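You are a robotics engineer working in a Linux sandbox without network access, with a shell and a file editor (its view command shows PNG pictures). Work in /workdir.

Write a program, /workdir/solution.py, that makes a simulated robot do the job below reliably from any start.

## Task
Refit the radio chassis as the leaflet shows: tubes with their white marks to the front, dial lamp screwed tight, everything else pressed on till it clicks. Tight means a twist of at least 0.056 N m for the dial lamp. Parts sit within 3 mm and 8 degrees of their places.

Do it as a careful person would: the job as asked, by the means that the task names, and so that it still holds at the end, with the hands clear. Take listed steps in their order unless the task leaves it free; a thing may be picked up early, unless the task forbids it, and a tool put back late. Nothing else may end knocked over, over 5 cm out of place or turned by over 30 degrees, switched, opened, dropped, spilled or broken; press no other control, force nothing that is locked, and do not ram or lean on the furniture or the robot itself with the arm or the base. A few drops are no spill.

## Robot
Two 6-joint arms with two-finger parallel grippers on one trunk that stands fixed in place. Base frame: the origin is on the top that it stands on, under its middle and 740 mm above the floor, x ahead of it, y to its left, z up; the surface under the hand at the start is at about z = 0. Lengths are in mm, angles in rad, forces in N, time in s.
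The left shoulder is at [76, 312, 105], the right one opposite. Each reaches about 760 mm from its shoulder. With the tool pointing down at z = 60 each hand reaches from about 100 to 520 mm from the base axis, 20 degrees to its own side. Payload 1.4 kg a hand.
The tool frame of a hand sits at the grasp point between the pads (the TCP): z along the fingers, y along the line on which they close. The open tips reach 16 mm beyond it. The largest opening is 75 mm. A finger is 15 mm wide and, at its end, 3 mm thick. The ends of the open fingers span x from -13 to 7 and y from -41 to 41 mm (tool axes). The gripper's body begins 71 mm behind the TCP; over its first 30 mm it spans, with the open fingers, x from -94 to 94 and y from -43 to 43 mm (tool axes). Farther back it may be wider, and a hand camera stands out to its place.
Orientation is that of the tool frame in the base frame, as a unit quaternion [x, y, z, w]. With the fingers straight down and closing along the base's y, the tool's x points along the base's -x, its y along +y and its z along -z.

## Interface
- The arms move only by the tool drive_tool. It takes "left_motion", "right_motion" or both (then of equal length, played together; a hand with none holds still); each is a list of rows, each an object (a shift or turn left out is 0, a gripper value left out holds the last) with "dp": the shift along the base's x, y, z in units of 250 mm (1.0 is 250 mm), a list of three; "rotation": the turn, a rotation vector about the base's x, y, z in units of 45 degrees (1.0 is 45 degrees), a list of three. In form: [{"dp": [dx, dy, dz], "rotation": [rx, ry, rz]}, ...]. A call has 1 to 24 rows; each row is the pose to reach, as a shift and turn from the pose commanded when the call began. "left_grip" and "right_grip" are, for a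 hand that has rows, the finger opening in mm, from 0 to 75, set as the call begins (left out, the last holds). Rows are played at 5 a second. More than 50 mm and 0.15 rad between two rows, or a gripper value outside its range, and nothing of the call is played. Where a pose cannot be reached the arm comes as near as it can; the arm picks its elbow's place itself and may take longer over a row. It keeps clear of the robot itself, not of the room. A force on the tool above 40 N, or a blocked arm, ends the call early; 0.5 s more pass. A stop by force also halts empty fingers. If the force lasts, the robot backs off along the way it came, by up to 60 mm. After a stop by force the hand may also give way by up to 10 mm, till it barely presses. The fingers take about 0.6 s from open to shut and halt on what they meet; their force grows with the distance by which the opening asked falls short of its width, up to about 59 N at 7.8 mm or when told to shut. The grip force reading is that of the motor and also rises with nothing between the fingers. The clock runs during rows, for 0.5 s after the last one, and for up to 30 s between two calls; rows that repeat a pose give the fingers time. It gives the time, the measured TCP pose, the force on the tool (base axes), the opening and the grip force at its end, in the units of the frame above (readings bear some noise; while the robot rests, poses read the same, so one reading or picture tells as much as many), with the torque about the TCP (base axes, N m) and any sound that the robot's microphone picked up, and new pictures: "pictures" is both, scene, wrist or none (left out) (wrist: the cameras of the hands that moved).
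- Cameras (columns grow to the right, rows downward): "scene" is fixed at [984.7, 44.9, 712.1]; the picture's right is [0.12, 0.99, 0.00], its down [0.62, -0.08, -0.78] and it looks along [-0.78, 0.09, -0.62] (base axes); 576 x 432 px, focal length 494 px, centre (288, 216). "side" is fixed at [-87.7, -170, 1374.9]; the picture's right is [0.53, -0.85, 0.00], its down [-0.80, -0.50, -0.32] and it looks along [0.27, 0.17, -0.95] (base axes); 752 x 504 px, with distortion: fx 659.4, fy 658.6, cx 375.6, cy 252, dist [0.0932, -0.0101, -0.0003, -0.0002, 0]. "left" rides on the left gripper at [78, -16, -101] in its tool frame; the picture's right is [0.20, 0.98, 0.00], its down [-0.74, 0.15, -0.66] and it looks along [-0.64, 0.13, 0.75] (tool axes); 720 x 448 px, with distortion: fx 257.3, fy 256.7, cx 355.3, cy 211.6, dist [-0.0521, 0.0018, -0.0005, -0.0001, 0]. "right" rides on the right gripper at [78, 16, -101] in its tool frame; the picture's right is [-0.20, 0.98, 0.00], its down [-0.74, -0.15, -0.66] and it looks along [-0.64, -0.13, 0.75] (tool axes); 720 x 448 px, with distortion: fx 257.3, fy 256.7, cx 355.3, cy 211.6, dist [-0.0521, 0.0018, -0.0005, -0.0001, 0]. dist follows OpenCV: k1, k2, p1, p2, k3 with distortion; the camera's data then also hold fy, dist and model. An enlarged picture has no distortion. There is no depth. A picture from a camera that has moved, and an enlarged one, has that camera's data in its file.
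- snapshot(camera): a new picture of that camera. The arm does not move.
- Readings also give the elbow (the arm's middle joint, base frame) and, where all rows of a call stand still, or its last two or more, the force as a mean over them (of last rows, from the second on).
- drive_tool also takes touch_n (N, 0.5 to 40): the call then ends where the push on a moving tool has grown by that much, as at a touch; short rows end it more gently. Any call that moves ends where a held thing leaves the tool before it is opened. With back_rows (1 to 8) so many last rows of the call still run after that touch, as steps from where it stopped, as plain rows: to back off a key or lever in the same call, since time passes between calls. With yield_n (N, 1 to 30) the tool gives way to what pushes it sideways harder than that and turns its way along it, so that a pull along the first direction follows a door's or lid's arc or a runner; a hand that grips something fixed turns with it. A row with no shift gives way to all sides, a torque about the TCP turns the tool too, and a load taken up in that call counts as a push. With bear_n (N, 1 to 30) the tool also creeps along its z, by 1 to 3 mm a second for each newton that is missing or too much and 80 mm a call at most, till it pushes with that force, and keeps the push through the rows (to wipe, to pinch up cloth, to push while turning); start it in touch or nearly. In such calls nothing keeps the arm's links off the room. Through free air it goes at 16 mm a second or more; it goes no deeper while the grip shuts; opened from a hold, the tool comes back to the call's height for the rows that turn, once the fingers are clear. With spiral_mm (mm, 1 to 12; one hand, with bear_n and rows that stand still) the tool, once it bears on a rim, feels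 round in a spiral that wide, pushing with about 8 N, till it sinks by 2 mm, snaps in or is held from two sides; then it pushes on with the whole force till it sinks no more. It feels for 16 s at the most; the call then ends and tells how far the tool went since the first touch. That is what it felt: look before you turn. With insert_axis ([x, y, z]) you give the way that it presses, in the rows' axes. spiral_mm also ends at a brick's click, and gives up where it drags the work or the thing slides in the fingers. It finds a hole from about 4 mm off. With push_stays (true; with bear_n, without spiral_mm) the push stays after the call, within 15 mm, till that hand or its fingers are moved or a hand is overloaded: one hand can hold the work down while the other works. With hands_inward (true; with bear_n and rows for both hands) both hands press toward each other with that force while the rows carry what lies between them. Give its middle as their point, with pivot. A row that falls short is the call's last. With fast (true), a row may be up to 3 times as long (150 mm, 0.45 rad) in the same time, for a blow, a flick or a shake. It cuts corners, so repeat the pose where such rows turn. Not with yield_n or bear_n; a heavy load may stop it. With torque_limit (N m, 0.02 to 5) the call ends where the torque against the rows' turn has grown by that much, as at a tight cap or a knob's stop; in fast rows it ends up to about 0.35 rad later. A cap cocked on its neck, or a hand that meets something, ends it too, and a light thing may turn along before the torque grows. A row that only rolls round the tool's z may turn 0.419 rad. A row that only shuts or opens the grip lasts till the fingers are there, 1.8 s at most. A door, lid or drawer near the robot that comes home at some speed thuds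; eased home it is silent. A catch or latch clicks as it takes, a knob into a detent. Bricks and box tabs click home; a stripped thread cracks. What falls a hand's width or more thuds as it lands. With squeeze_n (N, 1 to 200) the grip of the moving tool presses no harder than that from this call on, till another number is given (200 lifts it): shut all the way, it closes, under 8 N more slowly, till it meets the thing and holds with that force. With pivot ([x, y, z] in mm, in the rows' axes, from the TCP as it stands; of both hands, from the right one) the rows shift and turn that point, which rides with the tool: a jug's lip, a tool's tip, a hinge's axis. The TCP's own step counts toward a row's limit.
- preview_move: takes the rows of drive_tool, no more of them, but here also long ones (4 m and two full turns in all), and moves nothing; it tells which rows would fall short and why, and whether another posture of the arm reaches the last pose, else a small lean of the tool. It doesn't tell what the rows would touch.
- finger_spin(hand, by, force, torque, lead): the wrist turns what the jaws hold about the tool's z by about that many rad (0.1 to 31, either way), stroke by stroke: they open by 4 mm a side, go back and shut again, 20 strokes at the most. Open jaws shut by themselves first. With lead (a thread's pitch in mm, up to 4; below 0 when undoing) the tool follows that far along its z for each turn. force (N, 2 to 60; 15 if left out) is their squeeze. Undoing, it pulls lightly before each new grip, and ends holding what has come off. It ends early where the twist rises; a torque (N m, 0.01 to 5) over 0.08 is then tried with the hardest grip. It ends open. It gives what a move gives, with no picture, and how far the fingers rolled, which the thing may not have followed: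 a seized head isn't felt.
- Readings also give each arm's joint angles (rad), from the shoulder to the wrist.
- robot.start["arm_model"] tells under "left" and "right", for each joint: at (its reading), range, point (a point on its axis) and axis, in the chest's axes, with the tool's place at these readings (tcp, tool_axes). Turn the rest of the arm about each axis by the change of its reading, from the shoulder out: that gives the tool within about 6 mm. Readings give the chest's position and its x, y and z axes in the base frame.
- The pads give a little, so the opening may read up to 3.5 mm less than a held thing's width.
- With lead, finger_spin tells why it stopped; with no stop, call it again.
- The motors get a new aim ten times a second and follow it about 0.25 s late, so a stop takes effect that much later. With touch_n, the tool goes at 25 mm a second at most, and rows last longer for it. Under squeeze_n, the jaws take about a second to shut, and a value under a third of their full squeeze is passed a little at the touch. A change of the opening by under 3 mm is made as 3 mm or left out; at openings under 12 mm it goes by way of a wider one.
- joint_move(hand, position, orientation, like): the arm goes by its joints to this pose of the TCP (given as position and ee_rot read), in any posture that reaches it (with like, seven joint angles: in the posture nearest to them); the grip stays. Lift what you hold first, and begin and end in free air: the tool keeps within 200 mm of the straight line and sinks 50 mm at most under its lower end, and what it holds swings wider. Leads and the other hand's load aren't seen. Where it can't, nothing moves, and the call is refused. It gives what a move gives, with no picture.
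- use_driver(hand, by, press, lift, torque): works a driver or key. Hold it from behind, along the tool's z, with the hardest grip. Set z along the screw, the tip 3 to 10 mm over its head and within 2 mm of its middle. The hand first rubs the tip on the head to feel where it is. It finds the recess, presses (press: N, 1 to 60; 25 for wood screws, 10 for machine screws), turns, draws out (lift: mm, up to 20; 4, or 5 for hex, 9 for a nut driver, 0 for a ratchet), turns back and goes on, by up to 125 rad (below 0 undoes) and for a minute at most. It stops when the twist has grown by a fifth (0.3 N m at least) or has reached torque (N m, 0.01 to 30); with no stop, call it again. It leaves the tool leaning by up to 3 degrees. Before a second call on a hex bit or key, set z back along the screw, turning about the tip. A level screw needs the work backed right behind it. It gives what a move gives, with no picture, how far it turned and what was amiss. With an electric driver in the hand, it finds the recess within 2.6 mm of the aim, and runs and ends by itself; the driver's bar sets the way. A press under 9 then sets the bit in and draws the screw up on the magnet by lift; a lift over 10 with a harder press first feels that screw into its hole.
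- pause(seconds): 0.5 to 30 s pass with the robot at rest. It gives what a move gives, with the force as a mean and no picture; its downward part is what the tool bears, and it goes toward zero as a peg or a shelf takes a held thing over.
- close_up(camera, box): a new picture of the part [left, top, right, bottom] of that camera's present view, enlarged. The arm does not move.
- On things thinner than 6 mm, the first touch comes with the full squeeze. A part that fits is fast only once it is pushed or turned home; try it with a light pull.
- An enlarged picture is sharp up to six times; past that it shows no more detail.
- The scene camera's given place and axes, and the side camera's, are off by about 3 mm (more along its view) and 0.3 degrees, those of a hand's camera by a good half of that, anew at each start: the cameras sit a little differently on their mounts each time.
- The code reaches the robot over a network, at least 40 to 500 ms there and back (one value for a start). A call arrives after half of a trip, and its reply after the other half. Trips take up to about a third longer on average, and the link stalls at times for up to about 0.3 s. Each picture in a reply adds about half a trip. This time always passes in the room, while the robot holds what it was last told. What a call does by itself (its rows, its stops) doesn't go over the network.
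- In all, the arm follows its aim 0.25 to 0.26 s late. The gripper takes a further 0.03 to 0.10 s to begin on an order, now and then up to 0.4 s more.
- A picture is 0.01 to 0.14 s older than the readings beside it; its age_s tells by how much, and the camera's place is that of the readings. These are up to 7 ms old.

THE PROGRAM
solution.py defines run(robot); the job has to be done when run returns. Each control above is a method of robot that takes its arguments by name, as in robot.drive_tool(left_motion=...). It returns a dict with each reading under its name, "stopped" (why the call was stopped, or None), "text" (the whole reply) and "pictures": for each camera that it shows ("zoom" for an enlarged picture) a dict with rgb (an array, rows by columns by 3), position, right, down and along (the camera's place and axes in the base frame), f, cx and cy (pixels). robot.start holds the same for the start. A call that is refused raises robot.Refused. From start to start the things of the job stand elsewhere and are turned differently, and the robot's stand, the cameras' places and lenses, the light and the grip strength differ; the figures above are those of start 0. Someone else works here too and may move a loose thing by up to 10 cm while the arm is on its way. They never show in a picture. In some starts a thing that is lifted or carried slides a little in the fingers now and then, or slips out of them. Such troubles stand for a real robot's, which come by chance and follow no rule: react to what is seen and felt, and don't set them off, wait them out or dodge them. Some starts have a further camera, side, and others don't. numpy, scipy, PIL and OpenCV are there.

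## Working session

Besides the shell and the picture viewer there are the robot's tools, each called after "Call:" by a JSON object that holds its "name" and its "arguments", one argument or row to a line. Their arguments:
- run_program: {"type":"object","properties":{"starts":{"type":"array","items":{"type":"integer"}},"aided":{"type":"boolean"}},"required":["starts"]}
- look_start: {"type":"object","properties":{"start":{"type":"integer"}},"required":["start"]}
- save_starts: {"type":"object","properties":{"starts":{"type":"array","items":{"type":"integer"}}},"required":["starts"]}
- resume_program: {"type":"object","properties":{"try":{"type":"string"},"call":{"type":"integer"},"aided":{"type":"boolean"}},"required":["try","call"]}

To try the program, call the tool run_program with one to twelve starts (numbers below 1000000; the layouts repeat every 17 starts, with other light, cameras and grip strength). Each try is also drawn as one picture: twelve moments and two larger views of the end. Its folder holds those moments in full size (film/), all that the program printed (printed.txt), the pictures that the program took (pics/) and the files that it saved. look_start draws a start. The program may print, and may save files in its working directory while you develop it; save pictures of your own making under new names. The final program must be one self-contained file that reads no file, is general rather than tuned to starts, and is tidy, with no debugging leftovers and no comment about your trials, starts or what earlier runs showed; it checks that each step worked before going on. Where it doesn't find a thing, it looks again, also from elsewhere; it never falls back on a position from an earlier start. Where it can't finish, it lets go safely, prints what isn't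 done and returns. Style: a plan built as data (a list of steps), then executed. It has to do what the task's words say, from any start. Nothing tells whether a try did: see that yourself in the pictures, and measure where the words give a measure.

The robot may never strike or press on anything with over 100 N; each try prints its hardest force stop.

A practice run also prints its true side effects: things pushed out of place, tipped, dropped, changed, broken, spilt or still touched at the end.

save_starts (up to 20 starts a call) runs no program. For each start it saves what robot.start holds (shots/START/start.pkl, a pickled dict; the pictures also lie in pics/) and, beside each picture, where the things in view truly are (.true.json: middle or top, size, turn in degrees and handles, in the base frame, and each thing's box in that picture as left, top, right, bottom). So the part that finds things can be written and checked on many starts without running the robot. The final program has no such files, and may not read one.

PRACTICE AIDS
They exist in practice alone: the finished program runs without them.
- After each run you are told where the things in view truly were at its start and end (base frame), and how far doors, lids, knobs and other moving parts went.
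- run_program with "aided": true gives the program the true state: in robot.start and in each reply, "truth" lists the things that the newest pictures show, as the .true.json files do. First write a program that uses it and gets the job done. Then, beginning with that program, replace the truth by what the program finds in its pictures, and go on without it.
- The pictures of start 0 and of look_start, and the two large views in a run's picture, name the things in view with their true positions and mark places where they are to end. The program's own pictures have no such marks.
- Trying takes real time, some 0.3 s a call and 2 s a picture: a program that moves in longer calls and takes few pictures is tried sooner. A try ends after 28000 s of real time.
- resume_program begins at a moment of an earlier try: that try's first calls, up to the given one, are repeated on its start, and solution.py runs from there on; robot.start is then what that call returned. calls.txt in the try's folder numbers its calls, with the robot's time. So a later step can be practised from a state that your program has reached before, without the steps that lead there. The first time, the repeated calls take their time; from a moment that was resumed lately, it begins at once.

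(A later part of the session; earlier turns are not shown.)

```bash
cd /workdir && cat src/40_arm.py src/50_motion.py
```

```text
# ---------------------------------------------------------------- arm geometry

SIDES = {"left": 1, "right": -1}
HAND_DOWN = np.diag([-1.0, 1, -1, 1])
FLANGE_TO_TCP = shift(44, 0, 166.25)
JOINT_LOW = np.array([-2.58, -1.536, -1.536, -3.107, -1.536, -2.059])
JOINT_HIGH = np.array([2.58, 2.059, 1.483, -0.035, 1.536, 2.059])
STRETCHED = -46 * DEG  # beyond this elbow angle the arm follows badly
STIFFNESS = np.array([80, 80, 80, 10, 10, 10.0])  # N m / rad
LINK_MASSES = np.array([1.2, 0.9, 0.45, 0.4, 0.6])  # kg, from the upper arm to the hand
JOINT_AXES = [(2, 1), (1, 1), (1, 1), (1, 1), (0, -1), (2, -1)]  # column of each link frame, and sign


def link_frames(q):
    """The frames of the six links and of the tool, from the foot of the arm at shoulder height."""
    q = np.moveaxis(q, -1, 0)
    steps = [turn("z", q[0]), shift(x=20) @ turn("y", q[1]), shift(z=264) @ turn("y", q[2]),
             shift(245, 0, 60) @ turn("y", q[3]), shift(z=-74) @ turn("x", -q[4]), turn("z", -q[5]),
             HAND_DOWN @ FLANGE_TO_TCP]
    for i in range(1, 7):
        steps[i] = steps[i - 1] @ steps[i]
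    return steps


def joint_axes(frames):
    return np.stack([sign * f[..., :3, column] for f, (column, sign) in zip(frames, JOINT_AXES)], -2)


def jacobian(q, point):
    """How a point that rides with the tool moves with each joint; the point is in the tool's frame."""
    frames = link_frames(q)
    at = origin(frames[6] @ shift(*np.moveaxis(point, -1, 0)))
    return np.cross(joint_axes(frames), at[..., None, :] - np.stack([origin(f) for f in frames[:6]], -2))


def solve_joints(tool):
    """The elbow-up joint angles for a tool pose; the elbow is straight where the arm is too short."""
    wrist = tool @ inverse(FLANGE_TO_TCP) @ HAND_DOWN
    x, y, z = np.moveaxis(origin(wrist), -1, 0)
    swing = np.arctan2(y, x)
    wrist = turn("z", -swing) @ wrist
    tilt, pitch = np.arcsin(wrist[..., 1, 2].clip(-1, 1)), np.arctan2(wrist[..., 0, 2], wrist[..., 2, 2])
    roll = -heading(turn("x", tilt) @ turn("y", -pitch) @ wrist)
    out, up, forearm = np.hypot(x, y) - 20 + 74 * np.sin(pitch), z + 74 * np.cos(pitch), np.hypot(245, 60)
    cosine = (out ** 2 + up ** 2 - 264 ** 2 - forearm ** 2) / (2 * 264 * forearm)
    bend = np.arccos(cosine.clip(-1, 1))
    shoulder = np.arctan2(out, up) - np.arctan2(forearm * np.sin(bend), 264 + forearm * np.cos(bend))
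    elbow = bend - np.arctan2(245, 60)
    return stack(swing, shoulder, elbow, pitch - shoulder - elbow, tilt, roll)


def joint_room(q):
    return np.minimum(q - JOINT_LOW, JOINT_HIGH - q).min(-1)


def gravity_torques(q):
    frames = link_frames(q)
    joints, axes = np.stack([origin(f) for f in frames[:6]], -2), joint_axes(frames)
    middles = np.stack([joints[..., 1:3, :].mean(-2), joints[..., 2:4, :].mean(-2), joints[..., 3:5, :].mean(-2),
                        joints[..., 4, :], joints[..., 4, :] + 70 * frames[6][..., :3, 2]], -2)
    borne = np.triu(np.ones((6, 5)), -1) * LINK_MASSES * 9.81e-3
    moment = borne @ middles - borne.sum(1)[:, None] * joints
    return moment[..., 0] * axes[..., 1] - moment[..., 1] * axes[..., 0]


class ArmModel:
    """Where the tool and its camera truly are for given motor readings, learnt from pictures.

    The terms: joint offsets, bending under load, backlash, the arm's foot, the camera's mount.
    """

    USUAL = np.r_[np.zeros(6), 0.0005, 0.0007, 0.0007, 0.005, 0.009, 0.006,
                  0.0025, 0.0015, 0.0015, 0.001, 0.001, 0.0013, np.zeros(12)]
    SPREAD = np.r_[np.full(6, 0.03), 0.0003, 0.0005, 0.0007, 0.002, 0.004, 0.004, np.full(6, 0.001),
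                   10, 10, 6, np.full(3, 0.02), np.full(3, 1.7), np.full(3, 0.003)]

    def __init__(self, side, mount):
        self.foot, self.mount = shift(60, 300 * SIDES[side], 105), mount
        self.forget()

    def forget(self):
        self.terms, self.covariance, self.fixes = self.USUAL.copy(), np.diag(self.SPREAD ** 2), []

    def base(self, terms):
        return self.foot @ motion(terms[..., 18:24], np.zeros(3))

    @staticmethod
    def joint_errors(q, strain, terms):
        load = gravity_torques(q) + strain
        return terms[..., :6] + terms[..., 6:12] * load + terms[..., 12:18] * np.tanh(load / 0.1)

    def tool(self, q, strain=0, terms=None):
        terms = self.terms if terms is None else terms
        return self.base(terms) @ link_frames(q + self.joint_errors(q, strain, terms))[6]

    def camera_mount(self, terms=None):
        return self.mount @ motion((self.terms if terms is None else terms)[..., 24:], np.zeros(3))

    def joints(self, tool, strain=0):
        """The readings at which the tool truly has this pose, and their room to the joint limits."""
        true = solve_joints(inverse(self.base(self.terms)) @ tool)
        q = true - self.joint_errors(true, strain, self.terms)
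        return q, np.minimum(np.minimum(joint_room(q), joint_room(true)), q[..., 2] - STRETCHED)

    def linearised(self, q, strain):
        """The camera poses at these readings and how they change with each term."""
        terms = (self.terms + np.vstack([0 * self.SPREAD, 0.01 * np.diag(self.SPREAD)]))[:, None]
        cameras = self.tool(q, strain, terms) @ self.camera_mount(terms)
        return cameras[0], np.moveaxis(difference(cameras[0], cameras[1:]), 0, -1) * 100 / self.SPREAD

    def noise(self, camera):
        """The covariance of what the model cannot explain of a camera pose."""
        lever = np.eye(6)
        lever[:3, 3:] = np.cross(np.eye(3), origin(camera) - origin(camera @ inverse(self.mount))).T
        return lever @ np.diag([0.5 ** 2] * 3 + [0.002 ** 2] * 3) @ lever.T

    def uncertainty(self, q, strain):
        cameras, slopes = self.linearised(q[None], strain[None])
        return slopes[0] @ self.covariance @ slopes[0].T + self.noise(cameras[0])

    def learn(self, q, strain, camera, information):
        weight = np.linalg.inv(np.linalg.inv(information + certainty(*[50] * 3, *[0.3] * 3)) + self.noise(camera))
        self.fixes.append((q, strain, camera, weight))
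        q, strain, seen, weight = (np.array(column) for column in zip(*self.fixes))
        for round_ in range(3):
            cameras, slopes = self.linearised(q, strain)
            miss = difference(cameras, seen)
            trust = 1 / (1 + np.einsum("ni,nij,nj->n", miss, weight, miss) / 25)
            trust[-1] = trust[-1] if round_ else 1.0
            weighted = np.swapaxes(slopes, 1, 2) @ (weight * trust[:, None, None])
            self.covariance = np.linalg.inv((weighted @ slopes).sum(0) + certainty(*self.SPREAD))
            self.terms = self.terms + self.covariance @ (
                (weighted @ miss[..., None]).sum(0)[:, 0] + (self.USUAL - self.terms) / self.SPREAD ** 2)


# ---------------------------------------------------------------- hand geometry (tool frame)

# Cuts through a finger: z, least x, inner and outer y beyond the half opening.
FINGER = np.array([(16, -5, 0, 3), (-7, -25, 0, 7.5), (-27, -43, 1, 14), (-47, -70, 2, 26), (-63, -97, 2, 28)])
FINGER_EDGE = 7.0


def box_points(low, high, step):
    points = stack(*grid(*[np.linspace(a, b, 2 + int((b - a) / step)) for a, b in zip(low, high)]))
    return points[(np.isclose(points, low) | np.isclose(points, high)).any(-1)]


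@lru_cache(16)
def finger_points(opening):
    points = []
    for z in (16, 12, 7, 1, -7, -17, -27, -37, -47, -55, -63):
        back, inner, outer = (np.interp(-z, -FINGER[:, 0], column) for column in FINGER.T[1:])
        x, y, sign = grid(np.linspace(back, FINGER_EDGE, 2 + int((FINGER_EDGE - back) / (9 - z / 4))),
                          (inner, outer), (-1, 1))
        points.append(stack(x, sign * (opening / 2 + y), z))
    return np.vstack(points)


def palm_points(side):
    y = -16 * SIDES[side]
    return np.vstack([box_points((-97, -43, -87), (5, 43, -64), 16),
                      box_points((-73, -28, -190), (-17, 28, -95), 30),
                      box_points((-17, y - 8, -126), (66, y + 8, -108), 20),
                      box_points((64, y - 19, -125), (102, y + 19, -87), 20)])


def hand_hulls(opening):
    """Convex pieces that cover what the hand's own camera sees of the hand."""
    fingers = [np.array([(x, sign * (opening / 2 + y), z + 1) for z, back, inner, outer in FINGER
                         for x in (back, FINGER_EDGE + 1) for y in (inner, outer)]) for sign in (1, -1)]
    half = max(45, opening / 2 + 28)
    return fingers + [stack(*grid((-97, 7), (-half, half), (-62, -88))),
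                      stack(*grid((-75, -12), (-32, 32), (-80, -170)))]
# ---------------------------------------------------------------- moving an arm

FAST, BRISK, SLOW = 1.0, 0.4, 0.12  # shares of the longest row
ROW_SHIFT, ROW_TURN = 40.0, 0.115
MOST_LAG = 118.0  # an arm that is held back farther from its aim counts as blocked

# By how much each joint must aim ahead, backwards and forwards, to move against its friction.
LEAD = np.array([(-0.38, -1.1, -1.17, -0.75, -0.62, -0.5), (0.38, 0.92, 0.68, 0.78, 0.62, 0.5)]) * DEG


class Setback(Exception):
    """A move did not go as planned; the step starts again from what is seen."""


class Link:
    """The robot, its latest readings and what it has heard."""

    def __init__(self, robot):
        self.robot, self.readings, self.sounds = robot, robot.start, ""

    @property
    def clicked(self):
        """Whether something has snapped in and not come out again."""
        return self.sounds.rfind("snap") > self.sounds.rfind("pop")

    def call(self, control, **arguments):
        try:
            reply = getattr(self.robot, control)(**arguments)
        except self.robot.Refused as refusal:
            raise Setback(f"{control} was refused: {refusal}") from refusal
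        self.readings = {**self.readings, **reply}
        self.sounds += str(reply.get("heard", ""))
        return reply


def deflection(q, point, force):
    """How far beyond q the soft joints must aim to press with this force at a point of the tool's frame."""
    return jacobian(q, point) @ np.asarray(force, float) / (1000 * STIFFNESS)


def lag(q, aim):
    return norm(origin(link_frames(aim)[6]) - origin(link_frames(q)[6]))


def leading(q, way):
    """The aim at which the joints come to q when they move this way."""
    return q + LEAD.mean(0) + way * (LEAD[1] - LEAD[0]) / 2


def backed_off(tool, distance):
    """The tool moved as steeply upward as it can without sweeping its fingers sideways."""
    across = tool[..., :3, 1]
    return frame(origin(tool) + distance * unit((0, 0, 1) - across * across[..., 2:]), tool[..., :3, :3])


class Arm:
    def __init__(self, link, side):
        self.link, self.side = link, side
        self.aim, self.rest = self.q, np.array([0.95 * SIDES[side], -0.45, 0.1, -0.25, 0, 0])
        foot = shift(60, 300 * SIDES[side], 105)
        camera = camera_pose(link.readings["pictures"][side])
        self.model = ArmModel(side, inverse(foot @ link_frames(self.q)[6]) @ camera)
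        self.trim = np.eye(4)  # what the last picture showed to be left of the model's error
        self.palm = palm_points(side)
        self.robot = Body(robot_shape(SIDES[side]), np.eye(4))
        self.load, self.grasp = None, None  # the held part, and the tool's pose in its frame
        self.first_grasp = None  # that pose as it was when the part was taken or last slid

    def read(self, name):
        return np.array(self.link.readings[f"{self.side}_{name}"], float)

    @property
    def q(self):
        q = self.read("joint angles")[[0, 1, 3, 4, 5, 6]] - np.array([0, 0, 1, 1, 1, 0]) * np.pi / 2
        return q * (-1, 1, 1, 1, -1, -1) if self.side == "left" else q

    @property
    def opening(self):
        return float(self.read("grip_width"))

    @property
    def empty(self):
        return self.opening < 8

    @property
    def parked(self):
        return np.abs(self.q - self.rest).max() < 0.1

    @property
    def strain(self):
        return STIFFNESS * (self.q - self.aim)

    @property
    def tool(self):
        return self.trim @ self.model.tool(self.q, self.strain)

    @property
    def tip(self):
        """The lower end of the held part, in the tool's frame."""
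        return origin(inverse(self.grasp))

    def solve(self, tool):
        return self.model.joints(inverse(self.trim) @ tool)

    def joints(self, tool):
        return self.model.joints(inverse(self.trim) @ tool, self.strain)[0]

    def clearance(self, q, bodies, opening, grasp=None, enough=17):
        """How far the hand, the forearm and the load stay from the bodies, beyond what each needs."""
        tools, joints = self.trim @ self.model.tool(q), [origin(f) for f in link_frames(q)[2:5]]
        pieces = [(apply(tools, finger_points(opening)), 0), (apply(tools, self.palm), 5)]
        if grasp is not None:
            pieces.append((apply(tools @ inverse(grasp), self.load.shape.skin(12)), 0))
        shares = np.array([(0.5, 0.5, 0), (0.25, 0.75, 0), (0, 1, 0), (0, 0.5, 0.5), (0, 0, 1)])
        pieces.append((apply(self.model.base(self.model.terms), shares @ np.stack(joints, -2)), 42))
        return np.min([distance_to([*bodies, self.robot], points, need + enough).min(-1) - need
                       for points, need in pieces], 0)

    def commanded(self, q):
        return self.model.foot @ link_frames(q)[6]

    def play(self, aims, grip=None, **options):
        """Send joint aims as rows of the tool's pose."""
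        aims = np.clip(aims, JOINT_LOW + 0.012, JOINT_HIGH - 0.012)
        aims = self.split(np.vstack([self.aim, aims]))
        for first in range(0, len(aims), 24):
            batch = aims[first:first + 24]
            steps = difference(self.commanded(self.aim), self.commanded(batch))
            arguments = {f"{self.side}_motion": [
                {"dp": (step[:3] / 250).tolist(), "rotation": (step[3:] / (45 * DEG)).tolist()} for step in steps]}
            if grip is not None:
                arguments[f"{self.side}_grip"] = float(grip)
            reply = self.link.call("drive_tool", **arguments, **options)
            trouble = reply["stopped"] or ("out of reach" in reply["text"] and "a pose was out of reach")
            self.aim = self.q if trouble else batch[-1]
            if self.load:
                self.load.pose = self.tool @ inverse(self.grasp)
            if trouble:
                self.resync(leading(self.q, 0))
                raise Setback(trouble)

    def split(self, aims):
        """The aims after the first, with more put in wherever a row would be too long."""
        tools = self.commanded(aims)
        steps = difference(tools[:-1], tools[1:])
        counts = np.ceil(np.maximum(norm(steps[:, :3]) / 47, norm(steps[:, 3:]) / 0.14) + 1e-6).astype(int)
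        return np.vstack([np.linspace(a, b, n + 1)[1:] for a, b, n in zip(aims, aims[1:], counts)])

    def paced(self, path, pace):
        """Points of a dense joint path, one for each row, starting and ending gently."""
        tools = self.commanded(path)
        steps = difference(tools[:-1], tools[1:])
        cost = np.maximum(norm(steps[:, :3]) / ROW_SHIFT, norm(steps[:, 3:]) / ROW_TURN) / pace
        done = np.r_[0, np.cumsum(cost + 1e-9)]
        rows = np.arange(np.ceil(done[-1] + 0.5 + (pace > SLOW)))
        ramp = np.minimum(np.minimum((rows + 1) / 2, (len(rows) - rows) / 3), 1)
        marks = np.cumsum(ramp) / ramp.sum() * done[-1]
        return stack(*[np.interp(marks, done, column) for column in path.T])

    def follow(self, legs, pace, **options):
        """Move along dense joint paths, aiming ahead of them by what friction takes."""
        rows = np.vstack([self.paced(leg, pace) for leg in legs])
        way = np.clip(np.diff(np.vstack([legs[0][:1], rows]), axis=0) / (0.03 * DEG), -1, 1)
        aims = leading(rows, way)
        self.play(np.vstack([aims, aims[-1]]), **options)

    def line(self, *tools, pace=BRISK):
        shares = np.linspace(0, 1, 20)
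        self.follow([self.joints(blend(a, b, shares)) for a, b in zip((self.tool, *tools), tools)], pace)

    def rise(self, height):
        self.line(shift(z=height) @ self.tool if self.load else backed_off(self.tool, height))

    def resync(self, aim):
        """Set the commanded pose outright; rows only shift it, so what they fell short by stays in it."""
        pose = self.commanded(aim)
        self.link.call("joint_move", hand=self.side, position=origin(pose).tolist(),
                       orientation=Rotation.from_matrix(pose[:3, :3]).as_quat().tolist(),
                       like=self.read("joint angles").tolist())
        self.aim = aim

    def grip(self, opening, rows=1, **options):
        self.play(np.array([self.aim] * rows), grip=opening, **options)

    def align(self, point, target, tolerance, tries=6):
        """Bring a point of the tool's frame over the target with the joints that have the least friction."""
        for attempt in range(tries + 1):
            miss = (target - apply(self.tool, point))[:2]
            if norm(miss) < tolerance or attempt == tries:
                return norm(miss)
            levers = jacobian(self.q, point)[:, :2] * np.array([1, 0, 0, 1, 1, 0])[:, None]
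            change = np.linalg.lstsq(levers.T, miss, rcond=None)[0]
            change *= np.abs(change) * norm(levers) > 0.2
            self.play(np.array([leading(self.q + change, np.sign(change))] * 2))

    def sink(self, point, height):
        """Lower a point of the tool's frame to this height with the shoulder alone."""
        way = np.array([0, 1, 0, 0, 0, 0])
        change = way * (height - apply(self.tool, point)[2]) / jacobian(self.q, point)[1, 2]
        self.ease(leading(self.q + change, way))

    def press(self, tool, force):
        """Aim for this pose and bear down on the held part's lower end with this force."""
        q = self.joints(tool)
        beyond = deflection(q, self.tip, (0, 0, -force))
        self.ease(leading(q + beyond * min(1, MOST_LAG / lag(self.q, q + beyond)), 0))

    def relax(self):
        self.ease(leading(self.q, 0))

    def ease(self, aim):
        self.play(np.vstack([np.linspace(self.aim, aim, 4)[1:], aim, aim]))
```

```bash
cd /workdir && cat src/60_world.py src/65_plan.py src/70_sight.py
```

```text
# ---------------------------------------------------------------- what is known of the table


class Part(Body):
    def __init__(self, kind, pose):
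        super().__init__(PART_SHAPES[kind], pose)
        self.kind, self.spec = kind, KINDS[kind]
        self.views = []  # recent pictures of it where it is now
        self.inspected, self.inspections = False, 0  # whether and how often it has just been seen from close by
        self.keyed = False  # its pose also tells where its mark is
        self.fitted = False

    @property
    def middle(self):
        return apply(self.pose, np.array([0, 0, self.shape.high[2] / 2]))


class World:
    def __init__(self):
        not_found_yet = shift(x=5000)
        self.board, self.chassis, self.leaflet = (
            Body(shape(), not_found_yet) for shape in (board_shape, chassis_shape, leaflet_shape))
        self.robot = [Body(robot_shape(side), np.eye(4)) for side in SIDES.values()]
        self.radio, self.parts = [self.board, self.chassis], []
        self.failed_tools = []  # arms and poses of their tools that have not worked

    @property
    def fixtures(self):
        return [self.board, self.chassis, self.leaflet]

    def bodies(self, without=None):
        return self.fixtures + [part for part in self.parts if part is not without]

    def loose(self, kind=None):
        return [part for part in self.parts if not part.fitted and kind in (None, part.kind)]

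    def missing(self, kind):
        return KINDS[kind].count - sum(part.kind == kind for part in self.parts)

    def seat(self, kind, place):
        return self.chassis.pose @ shift(*place, KINDS[kind].seat)

    def mistrust(self, arm, tools):
        """A cost for the poses of an arm's tool that are like ones that have not worked."""
        misses = [difference(tool, tools) for other, tool in self.failed_tools if other is arm]
        return sum(3.0 * (norm(miss[:, :3]) < 30) * (norm(miss[:, 3:]) < 25 * DEG) for miss in misses)

    def may_roll_off(self, part):
        """Whether a part lies on its side with its middle at or beyond the edge of what bears it."""
        (x, y, z), a = part.middle, spread(0, 2 * np.pi, 0.8)
        lowest = self.floor(x + 8 * np.cos(a), y + 8 * np.sin(a)).min()
        return lean(part.pose) > 45 * DEG and z - part.shape.high[0] > lowest + 3

    def floor(self, x, y):
        """The height of the table or of the fixture on it."""
        points = stack(x, y, 110)
        for _ in range(12):
            points[..., 2] -= distance_to(self.fixtures, points)
        return points[..., 2]

    def freedom(self, part, slack):
        """How closely the place where a part rests ties its pose, as an information matrix."""
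        if lean(part.pose) < 6 * DEG:
            x, y, z = apply(part.pose, part.shape.skin(8)).T
            floor = self.floor(x, y)
            if np.ptp(floor) < 1 or floor.min() > z.min() + 5:
                return certainty(slack, slack, 0.3, 0.004, 0.004, 0.001)
        return certainty(slack, slack, 0.5 * slack, *[0.04 * slack] * 3)

    def free_spots(self, part, radius, step):
        """Points of the table or the felt with a level and empty circle around them."""
        x, y = grid(np.arange(110, 500, step), np.arange(-480, 600, step))
        a = spread(0, 2 * np.pi, 0.8)
        around = self.floor(x[:, None] + radius * np.cos(a), y[:, None] + radius * np.sin(a))
        spots = stack(x, y, around.mean(1))
        above = distance_to(self.bodies(part), spots + (0, 0, radius + 5))
        level = (np.ptp(around, axis=1) < 1) & (spots[:, 2] < FELT + 1) & (above > radius + 4)
        return spots[level]

    def upright_rests(self, part):
        if part.kind in RACK_HOLES:
            holes = [self.board.pose @ shift(*at, 12) for at in RACK_HOLES[part.kind]]
            others = [other for other in self.parts if other is not part]
            return [hole for hole in holes if distance_to(others, origin(hole) + (0, 0, 25)) > 15]
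        return list(shift(*self.free_spots(part, 30, 60).T))

    def lying_rests(self, part):
        radius, length = part.shape.high[[0, 2]]
        spots = self.free_spots(part, 52, 45)
        spots = spots[np.argsort(norm(spots - (280, 0.6 * part.middle[1], 0)))][:24:3]
        return [shift(*spot + (0, 0, radius)) @ turn("z", yaw) @ turn("y", 90 * DEG) @ shift(z=-length / 2)
                for spot in spots for yaw in spread(0, 2 * np.pi, 45 * DEG)]
# ---------------------------------------------------------------- choosing grasps and paths

PITCHES = np.arange(-140, 141, 10) * DEG  # between the tool and the part's axis; above 0 the camera sees its side
SPINS = np.arange(24) * 15 * DEG
FINGER_GAP = 5  # room between an open finger and the part
CARRY_COST, RESCUE_COST = 4.0, 12.0

Carry = namedtuple("Carry", "arm hold grasp goal final cost")


def grasp_at(height, depth, pitch, spin):
    return turn("z", spin) @ shift(z=height) @ turn("y", -pitch) @ HAND_DOWN @ shift(z=-depth)


@lru_cache(None)
def grasps(kind):
    """The tool's poses in a part's frame, by hold, pitch and spin."""
    height, depth, _ = np.array(KINDS[kind].holds).T[:, :, None, None]
    return grasp_at(height, depth, PITCHES[:, None], SPINS)


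def lift_of(part, pose):
    """How far above this pose the part, or the open hand around it, starts and ends a journey."""
    if lean(pose) > 45 * DEG:
        return 42
    on_chassis = origin(pose)[2] > PLATE - 3
    return max(part.shape.high[2] - part.spec.holds[0][0] + 25, on_chassis * (part.spec.gates[0] + 20 - origin(pose)[2]))


def hand_costs(arm, world, part, poses, holding, opening, push=0):
    """How awkward it is to hold the part at these poses with these grasps; infinite where it cannot be done."""
    tools = poses @ holding
    lift = lift_of(part, poses.reshape(-1, 4, 4)[0])
    (q, _), room = arm.model.joints(np.array([tools, backed_off(tools, lift)]))
    pressing = q + deflection(q, origin(inverse(holding)), (0, 0, -push))
    room = np.minimum(room.min(0), joint_room(pressing) + 0.04)
    usable = (room > (0.01 if arm.load else 0.04)) & (tools[:, 2, 2] < -0.3)
    usable &= lag(q, pressing) < MOST_LAG - 6
    costs = np.where(usable, 0.5 * (1 + tools[:, 2, 2]) + (np.maximum(0.25 - room, 0) / 0.2) ** 2, np.inf)
    costs += (np.maximum(lag(q, pressing) - 85, 0) / 20) ** 2 + world.mistrust(arm, tools)
    if usable.any():
        gap = arm.clearance(q[usable], world.bodies(part), opening, enough=8)
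        tightness = 2 * (1 - gap / 8) ** 2 + 1.5 * np.maximum(2 - gap, 0)
        costs[usable] += np.where(gap > (-2.5 if arm.load else 0), tightness, np.inf)
    return costs


def grasp_costs(arm, world, part, pose, seating=False):
    """The cost of each grasp of the part at this pose, by hold, pitch and spin."""
    table = grasps(part.kind)
    costs = np.full(table.shape[:3], np.inf)
    for hold, (_, _, width) in enumerate(part.spec.holds):
        down = (pose @ table[hold])[..., 2, 2] < -0.3
        costs[hold][down] = 0.2 * hold + hand_costs(
            arm, world, part, pose, table[hold][down], width + 2 * FINGER_GAP, seating * part.spec.push)
    return costs + seating * ((PITCHES[:, None] - 15 * DEG) / (25 * DEG)) ** 2


def plan_carry(arms, world, part, seat, due=True):
    """The next carry that brings the part to its seat, straight if it is due or by way of places to take it anew."""
    def costs(pose, seating=False):
        """By the part's turn about its own axis, then arm, hold, pitch and spin."""
        table = np.array([grasp_costs(arm, world, part, pose, seating) for arm in arms], np.float32)
        return np.stack([np.roll(table, -k, -1) for k in range(len(SPINS))])

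    picking = costs(part.pose)[0]
    placing = costs(seat, True)[:1 if part.keyed else None]
    onward, goals = placing.min(0), seat @ turn("z", SPINS[placing.argmin(0)])
    final = np.full(onward.shape, origin(seat)[2] > RACK)
    for carries, rests in enumerate([world.upright_rests, world.lying_rests, world.upright_rests], 1):
        before, rests = onward.copy(), rests(part)
        if carries == 1 and not due:
            onward[:] = np.inf
        if np.isinf(picking).all() or (picking + onward).min() < CARRY_COST * carries + 2:
            break
        detours = [(norm(origin(rest) - part.middle) + norm(origin(rest) - origin(seat))) / 1000 for rest in rests]
        for tried, i in enumerate(np.argsort(detours)):
            table = costs(rests[i])
            table += (table + before).min((1, 2, 3, 4), keepdims=True) + CARRY_COST + detours[i]
            better = table.min(0) < onward
            onward[better], final[better] = table.min(0)[better], False
            goals[better] = rests[i] @ turn("z", SPINS[table.argmin(0)[better]])
            if (picking + onward).min() < CARRY_COST * carries + 1 + 0.1 * tried:
                break
    total = picking + onward
    best = np.unravel_index(total.argmin(), total.shape)
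    return Carry(arms[best[0]], part.spec.holds[best[1]], grasps(part.kind)[best[1:]], goals[best], final[best],
                 total[best])


def plan_rescue(arms, world, part):
    """Any grasp that gets a part out of a tight place: with the fingertips, by wedging it aside, or end to end."""
    length, width = part.shape.high[2], part.spec.holds[0][2]
    heights = np.arange(5, length - 5)
    heights = heights[np.abs(2 * np.interp(heights, *part.shape.profile[::-1]) - width) < 0.7]
    random, count, options = np.random.default_rng(len(world.failed_tools)), 30000, []
    spin, tilt, depth, aside = random.uniform((0, -1, 2, -1), (2 * np.pi, 1, 12, 1), (count, 4)).T
    holds = [(width, random.choice(heights, count), tilt * PITCHES[-1], 0, 8 * aside),
             (length, length / 2 + 0 * tilt, np.sign(tilt) * 80 * DEG + tilt * 20 * DEG, 90 * DEG, 2 * aside)]
    for span, height, pitch, twist, offset in holds[:1 + (length < 65)]:
        table = grasp_at(height, depth, pitch, spin) @ turn("z", twist) @ shift(y=offset)
        tools = part.pose @ table
        fair = np.flatnonzero((tools[:, 2, 2] < -0.5) & (np.abs(tools[:, 2, 1]) < 0.6))[:4000]
        for arm in arms:
            costs = hand_costs(arm, world, part, part.pose, table[fair], span + 2 * FINGER_GAP)
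            costs += ((np.maximum(depth - 6, 0) / 4) ** 2 + (offset / 5) ** 2 + (height / length - 0.6) ** 2)[fair]
            best = fair[costs.argmin()]
            options.append(Carry(arm, (height[best], depth[best], span), table[best], None, False,
                                 RESCUE_COST + costs.min()))
    return min(options, key=lambda carry: carry.cost)


def replan_carry(world, carry):
    """The carry, with another goal if it has none or the part has slid so that its goal is out of reach."""
    arm, part, spins = carry.arm, carry.arm.load, turn("z", SPINS)

    def choices():
        if carry.goal is not None:
            yield carry.goal[None], carry.final
        if carry.final and not part.keyed:
            yield carry.goal @ spins, True
        for rests in (world.upright_rests, world.lying_rests):
            for rest in sorted(rests(part), key=bother):
                yield rest @ spins, False

    def bother(rest):
        """A lying part is easiest to stand up with its top toward the arm."""
        return norm(origin(rest) - part.middle) + 200 * rest[:2, 2] @ unit(origin(rest) - origin(arm.model.foot))[:2]

    least, best = np.inf, None
    for tried, (goals, final) in enumerate(choices()):
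        costs = hand_costs(arm, world, part, goals, arm.grasp, carry.hold[2] + 2 * FINGER_GAP, final * part.spec.push)
        if costs.min() < least:
            least, best = costs.min(), carry._replace(goal=goals[costs.argmin()], final=final)
        if least < (np.inf if final or not tried and carry.goal is not None else 1.5 + 0.05 * tried):
            break
    if not best:
        raise Setback(f"there is no place in reach for the {part.spec.name}")
    return best


def plan_twist(arms, world, part):
    """The arm and the grasp along the part's axis that leave the wrist the most room to roll both ways."""
    holding, options = grasps(part.kind)[-1, np.abs(PITCHES).argmin()], []
    for arm in arms:
        costs = hand_costs(arm, world, part, part.pose, holding, part.spec.holds[-1][2] + 2 * FINGER_GAP)
        costs += np.abs(arm.model.joints(part.pose @ holding)[0][:, 5])
        options.append(Carry(arm, part.spec.holds[-1], holding[costs.argmin()], part.pose, True, costs.min()))
    return min(options, key=lambda carry: carry.cost)


def plan_path(arm, bodies, goal, opening):
    """Straight legs in joint space from where the arm is to the goal, as clear of everything as can be."""
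    start, grasp = arm.q, arm.grasp if arm.load else None

    def ways_out(q):
        up, back = grid((30, 70, 120, 180), (0, 70))
        moves = shift(-back * np.cos(q[0]), -back * np.sin(q[0]), up)
        lifted = arm.solve(moves @ arm.trim @ arm.model.tool(q))[0]
        return [q, *lifted.clip(JOINT_LOW + 0.09, JOINT_HIGH - 0.09), np.r_[q[0], arm.rest[1:5], q[5]]]

    def dense(a, b):
        return np.linspace(a, b, 2 + int(np.abs(b - a) @ (500, 450, 400, 300, 230, 110) / 14))

    ends = np.array([start, goal])
    end_points, end_gaps = origin(arm.model.tool(ends)), arm.clearance(ends, bodies, opening, grasp)

    @lru_cache(None)
    def shortfall(i, j):
        path = dense(stops[i], stops[j])
        away = norm(origin(arm.model.tool(path))[:, None] - end_points)
        wanted = np.minimum((end_gaps - 2 + 0.25 * away).min(1), 16)
        return max(0, (wanted - arm.clearance(path, bodies, opening, grasp)).max())

    stops = ways_out(start) + ways_out(goal)
    count = len(stops) // 2
    routes = [[(a, b) for a, b in ((0, i), (i, count + j), (count + j, count)) if a != b]
              for i in range(count) for j in range(count)]
    routes.sort(key=lambda route: sum(len(dense(stops[a], stops[b])) + 3 for a, b in route))
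    route = next((route for route in routes if not any(shortfall(*leg) for leg in route)), None)
    route = route or min(routes, key=lambda route: max(shortfall(*leg) for leg in route))
    if max(shortfall(*leg) for leg in route) > 12:
        raise Setback("there is no free path")
    return [dense(stops[a], stops[b]) for a, b in route]


def plan_viewpoint(arm, world, unseen, target, distance, way, earlier):
    """The cost and the joint angles of a look at the target about this way, unlike the earlier views."""
    bearing, tilt, roll, scale = grid(spread(0, 2 * np.pi, 0.5), np.arange(0, 61, 12) * DEG,
                                      spread(0, 2 * np.pi, 0.4), (0.8, 1, 1.25))
    tools = turn("z", bearing) @ turn("y", -tilt) @ turn("z", roll - bearing) @ HAND_DOWN
    cameras = tools @ arm.model.camera_mount()
    sight = rotate(cameras, unit(np.array([[0, -0.35, 1]])))[:, 0]
    tools[:, :3, 3] = target - distance * scale[:, None] * sight - origin(cameras)
    q, room = arm.model.joints(tools)
    cost = 3 * (1 - sight @ unit(np.array(way))) + np.abs(scale - 1) + 0.15 * np.abs(q - arm.q).max(1)
    cost, bodies = cost + world.mistrust(arm, tools), world.bodies()
    for view in earlier:
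        cost += 1.5 * np.exp(-(norm(unit(target - origin(view.pose)) - sight) / 0.35) ** 2)
    best = np.argsort(np.where(room > 0.1, cost, np.inf))[:min(300, (room > 0.1).sum())]
    if len(best):
        rays = target - sight[best, None] * np.linspace(0.2 * distance, 0.8 * distance, 16)[:, None]
        free = arm.clearance(q[best], [*bodies, *unseen], 75) > 15
        free &= distance_to([*bodies, arm.robot], rays, 4).min(1) > 3
        if free.any():
            return cost[best[free][0]], q[best[free][0]]
    return np.inf, None
# ---------------------------------------------------------------- looking

WIDE = (6, 4, 2.5, 1.5, 1, 0.8)
CLOSE = (3, 2, 1.5, 1, 0.8)
POOR_FIT = 0.35


class Eyes:
    """Takes pictures and keeps the arms and the world in step with them."""

    def __init__(self, link, world):
        self.link, self.world = link, world

    def picture(self, camera):
        picture = self.link.call("snapshot", camera=camera)["pictures"][camera]
        return View(picture, camera_pose(picture))

    def look(self, arm):
        """A view from the hand's camera, placed by the edges of the board and the chassis."""
        view, model = self.picture(arm.side), arm.model
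        tool = model.tool(arm.q, arm.strain)
        view.pose, view.posture = tool @ model.camera_mount(), (arm, arm.q, arm.strain)
        view.hide([apply(tool, hull) for hull in hand_hulls(arm.opening)], 3)
        doubt = model.uncertainty(arm.q, arm.strain)
        if np.diag(doubt)[3:].max() > 0.012 ** 2:
            turns = stack(*grid(spread(-0.135, 0.135, 0.01), spread(-0.135, 0.135, 0.01), spread(-0.075, 0.075, 0.03)))
            moves = motion(np.c_[0 * turns, rotate(view.pose, turns)], origin(view.pose))
            scores = sum(edge_scores(view, mark.shape, moves @ mark.pose, 1.5, 3)[0] for mark in self.world.radio)
            self.place(view, inverse(moves[scores.argmax()]) @ view.pose, certainty(10, 10, 10, 0.06, 0.06, 0.06))
        else:
            self.place(view, view.pose, np.linalg.inv(9 * doubt))
        arm.trim = view.pose @ inverse(model.tool(arm.q, arm.strain) @ model.camera_mount())
        if arm.load:
            arm.load.pose = arm.tool @ inverse(arm.grasp)
        return view

    def place(self, view, guess, prior):
        """Find the view's pose from a guess, and let its arm learn from it."""
        (arm, q, strain), world = view.posture, self.world
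        others = [*world.parts, world.leaflet, arm.robot]
        fit = register([view.moved(guess)], world.radio, others, origin(guess), prior, WIDE)
        if fit.quality > 0.45 and fit.count > 40:
            view.pose = inverse(fit.move) @ guess
            arm.model.learn(q, strain, view.pose, fit.information)
            arm.robot.pose = shift(*arm.model.terms[18:20])
        return fit

    def recalibrate(self, views):
        """Correct the board's pose beside the chassis, and then the views and what the arms have learnt."""
        (board, chassis), loose = self.world.radio, certainty(8, 8, 8, 0.03, 0.03, 0.03)
        information, pull, about = certainty(10, 10, 0.01, 1e-5, 1e-5, 0.03), np.zeros(6), origin(board.pose)
        for view in views:
            view.posture[0].model.fixes.clear()
            fits = [register([view], [body], self.world.radio, about, loose, WIDE) for body in (chassis, board)]
            if min(fit.quality for fit in fits) > 0.45:
                weight = np.linalg.inv(sum(np.linalg.inv(fit.information + loose) for fit in fits))
                information += weight
                pull += weight @ difference(*[fit.move @ board.pose for fit in fits])
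        board.pose = flattened(motion(np.linalg.solve(information, pull), about) @ board.pose)
        for view in views:
            self.place(view, view.pose, loose)

    def refit(self, part, views, prior, about=None):
        """Correct a part's pose if the views show it there; tell whether they do."""
        about = part.middle if about is None else about
        fit = register(views, [part], self.world.bodies(part), about, prior, CLOSE)
        if fit.quality > POOR_FIT:
            part.pose = fit.move @ part.pose
        return fit.quality > POOR_FIT or fit.count < 12

    def check(self, part, view):
        """Correct where a resting part is; its height is better known than one view could tell."""
        if not self.refit(part, [view], certainty(2.5, 2.5, 0.1, 0.004, 0.004, 0.03 * np.sin(lean(part.pose)) + 0.001)):
            part.inspected = False
            raise Setback(f"the {part.spec.name} is not where it was")

    @staticmethod
    def slip_prior(tool):
        """A part slides downward in the fingers, or turns about the line on which they close."""
        return certainty(0.4, 0.4, 1.2, 1, 1, 1) + certainty(9, 0.7, 9, 0.004, 0.012, 0.004, axes=tool)

    def check_load(self, arm):
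        """Look at the held part and correct the grasp."""
        view, part = self.look(arm), arm.load
        if arm.empty:
            raise Setback(f"the {part.spec.name} has left the fingers")
        part.views = [view] + [old.moved(view.pose) for old in part.views[:1]]
        part.pose = arm.tool @ inverse(arm.first_grasp)
        self.refit(part, part.views, self.slip_prior(arm.tool), origin(arm.tool))
        arm.grasp = inverse(part.pose) @ arm.tool

    def better_grasp(self, arm, rival=None):
        """A grasp, this one or any, that the last view of the held part shows much better than the known one."""
        part, view, tool = arm.load, arm.load.views[0], arm.tool
        if rival is None:
            x, z, pitch = grid(spread(-21, 21, 2), spread(-21, 21, 2), spread(-0.6, 0.6, 0.07))
            poses = tool @ shift(x, 0, z) @ turn("y", pitch) @ inverse(arm.grasp)
            totals, counts = edge_scores(view, part.shape, poses, 2, 2)
            sideways = norm(rotate(tool, stack(x, 0, z))[:, :2])
            rival = inverse(poses[(totals / (counts + 10) - 0.003 * sideways).argmax()]) @ tool
        poses = tool @ inverse(np.array([arm.grasp, rival]))
        fits = [register([view], [Body(part.shape, pose)], self.world.bodies(part), origin(tool),
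                         self.slip_prior(tool) / 4, CLOSE) for pose in poses]
        known, other = (fit.quality * fit.count / (fit.count + 10) for fit in fits)
        return inverse(fits[1].move @ poses[1]) @ tool if other > max(known + 0.1, POOR_FIT) else None
```

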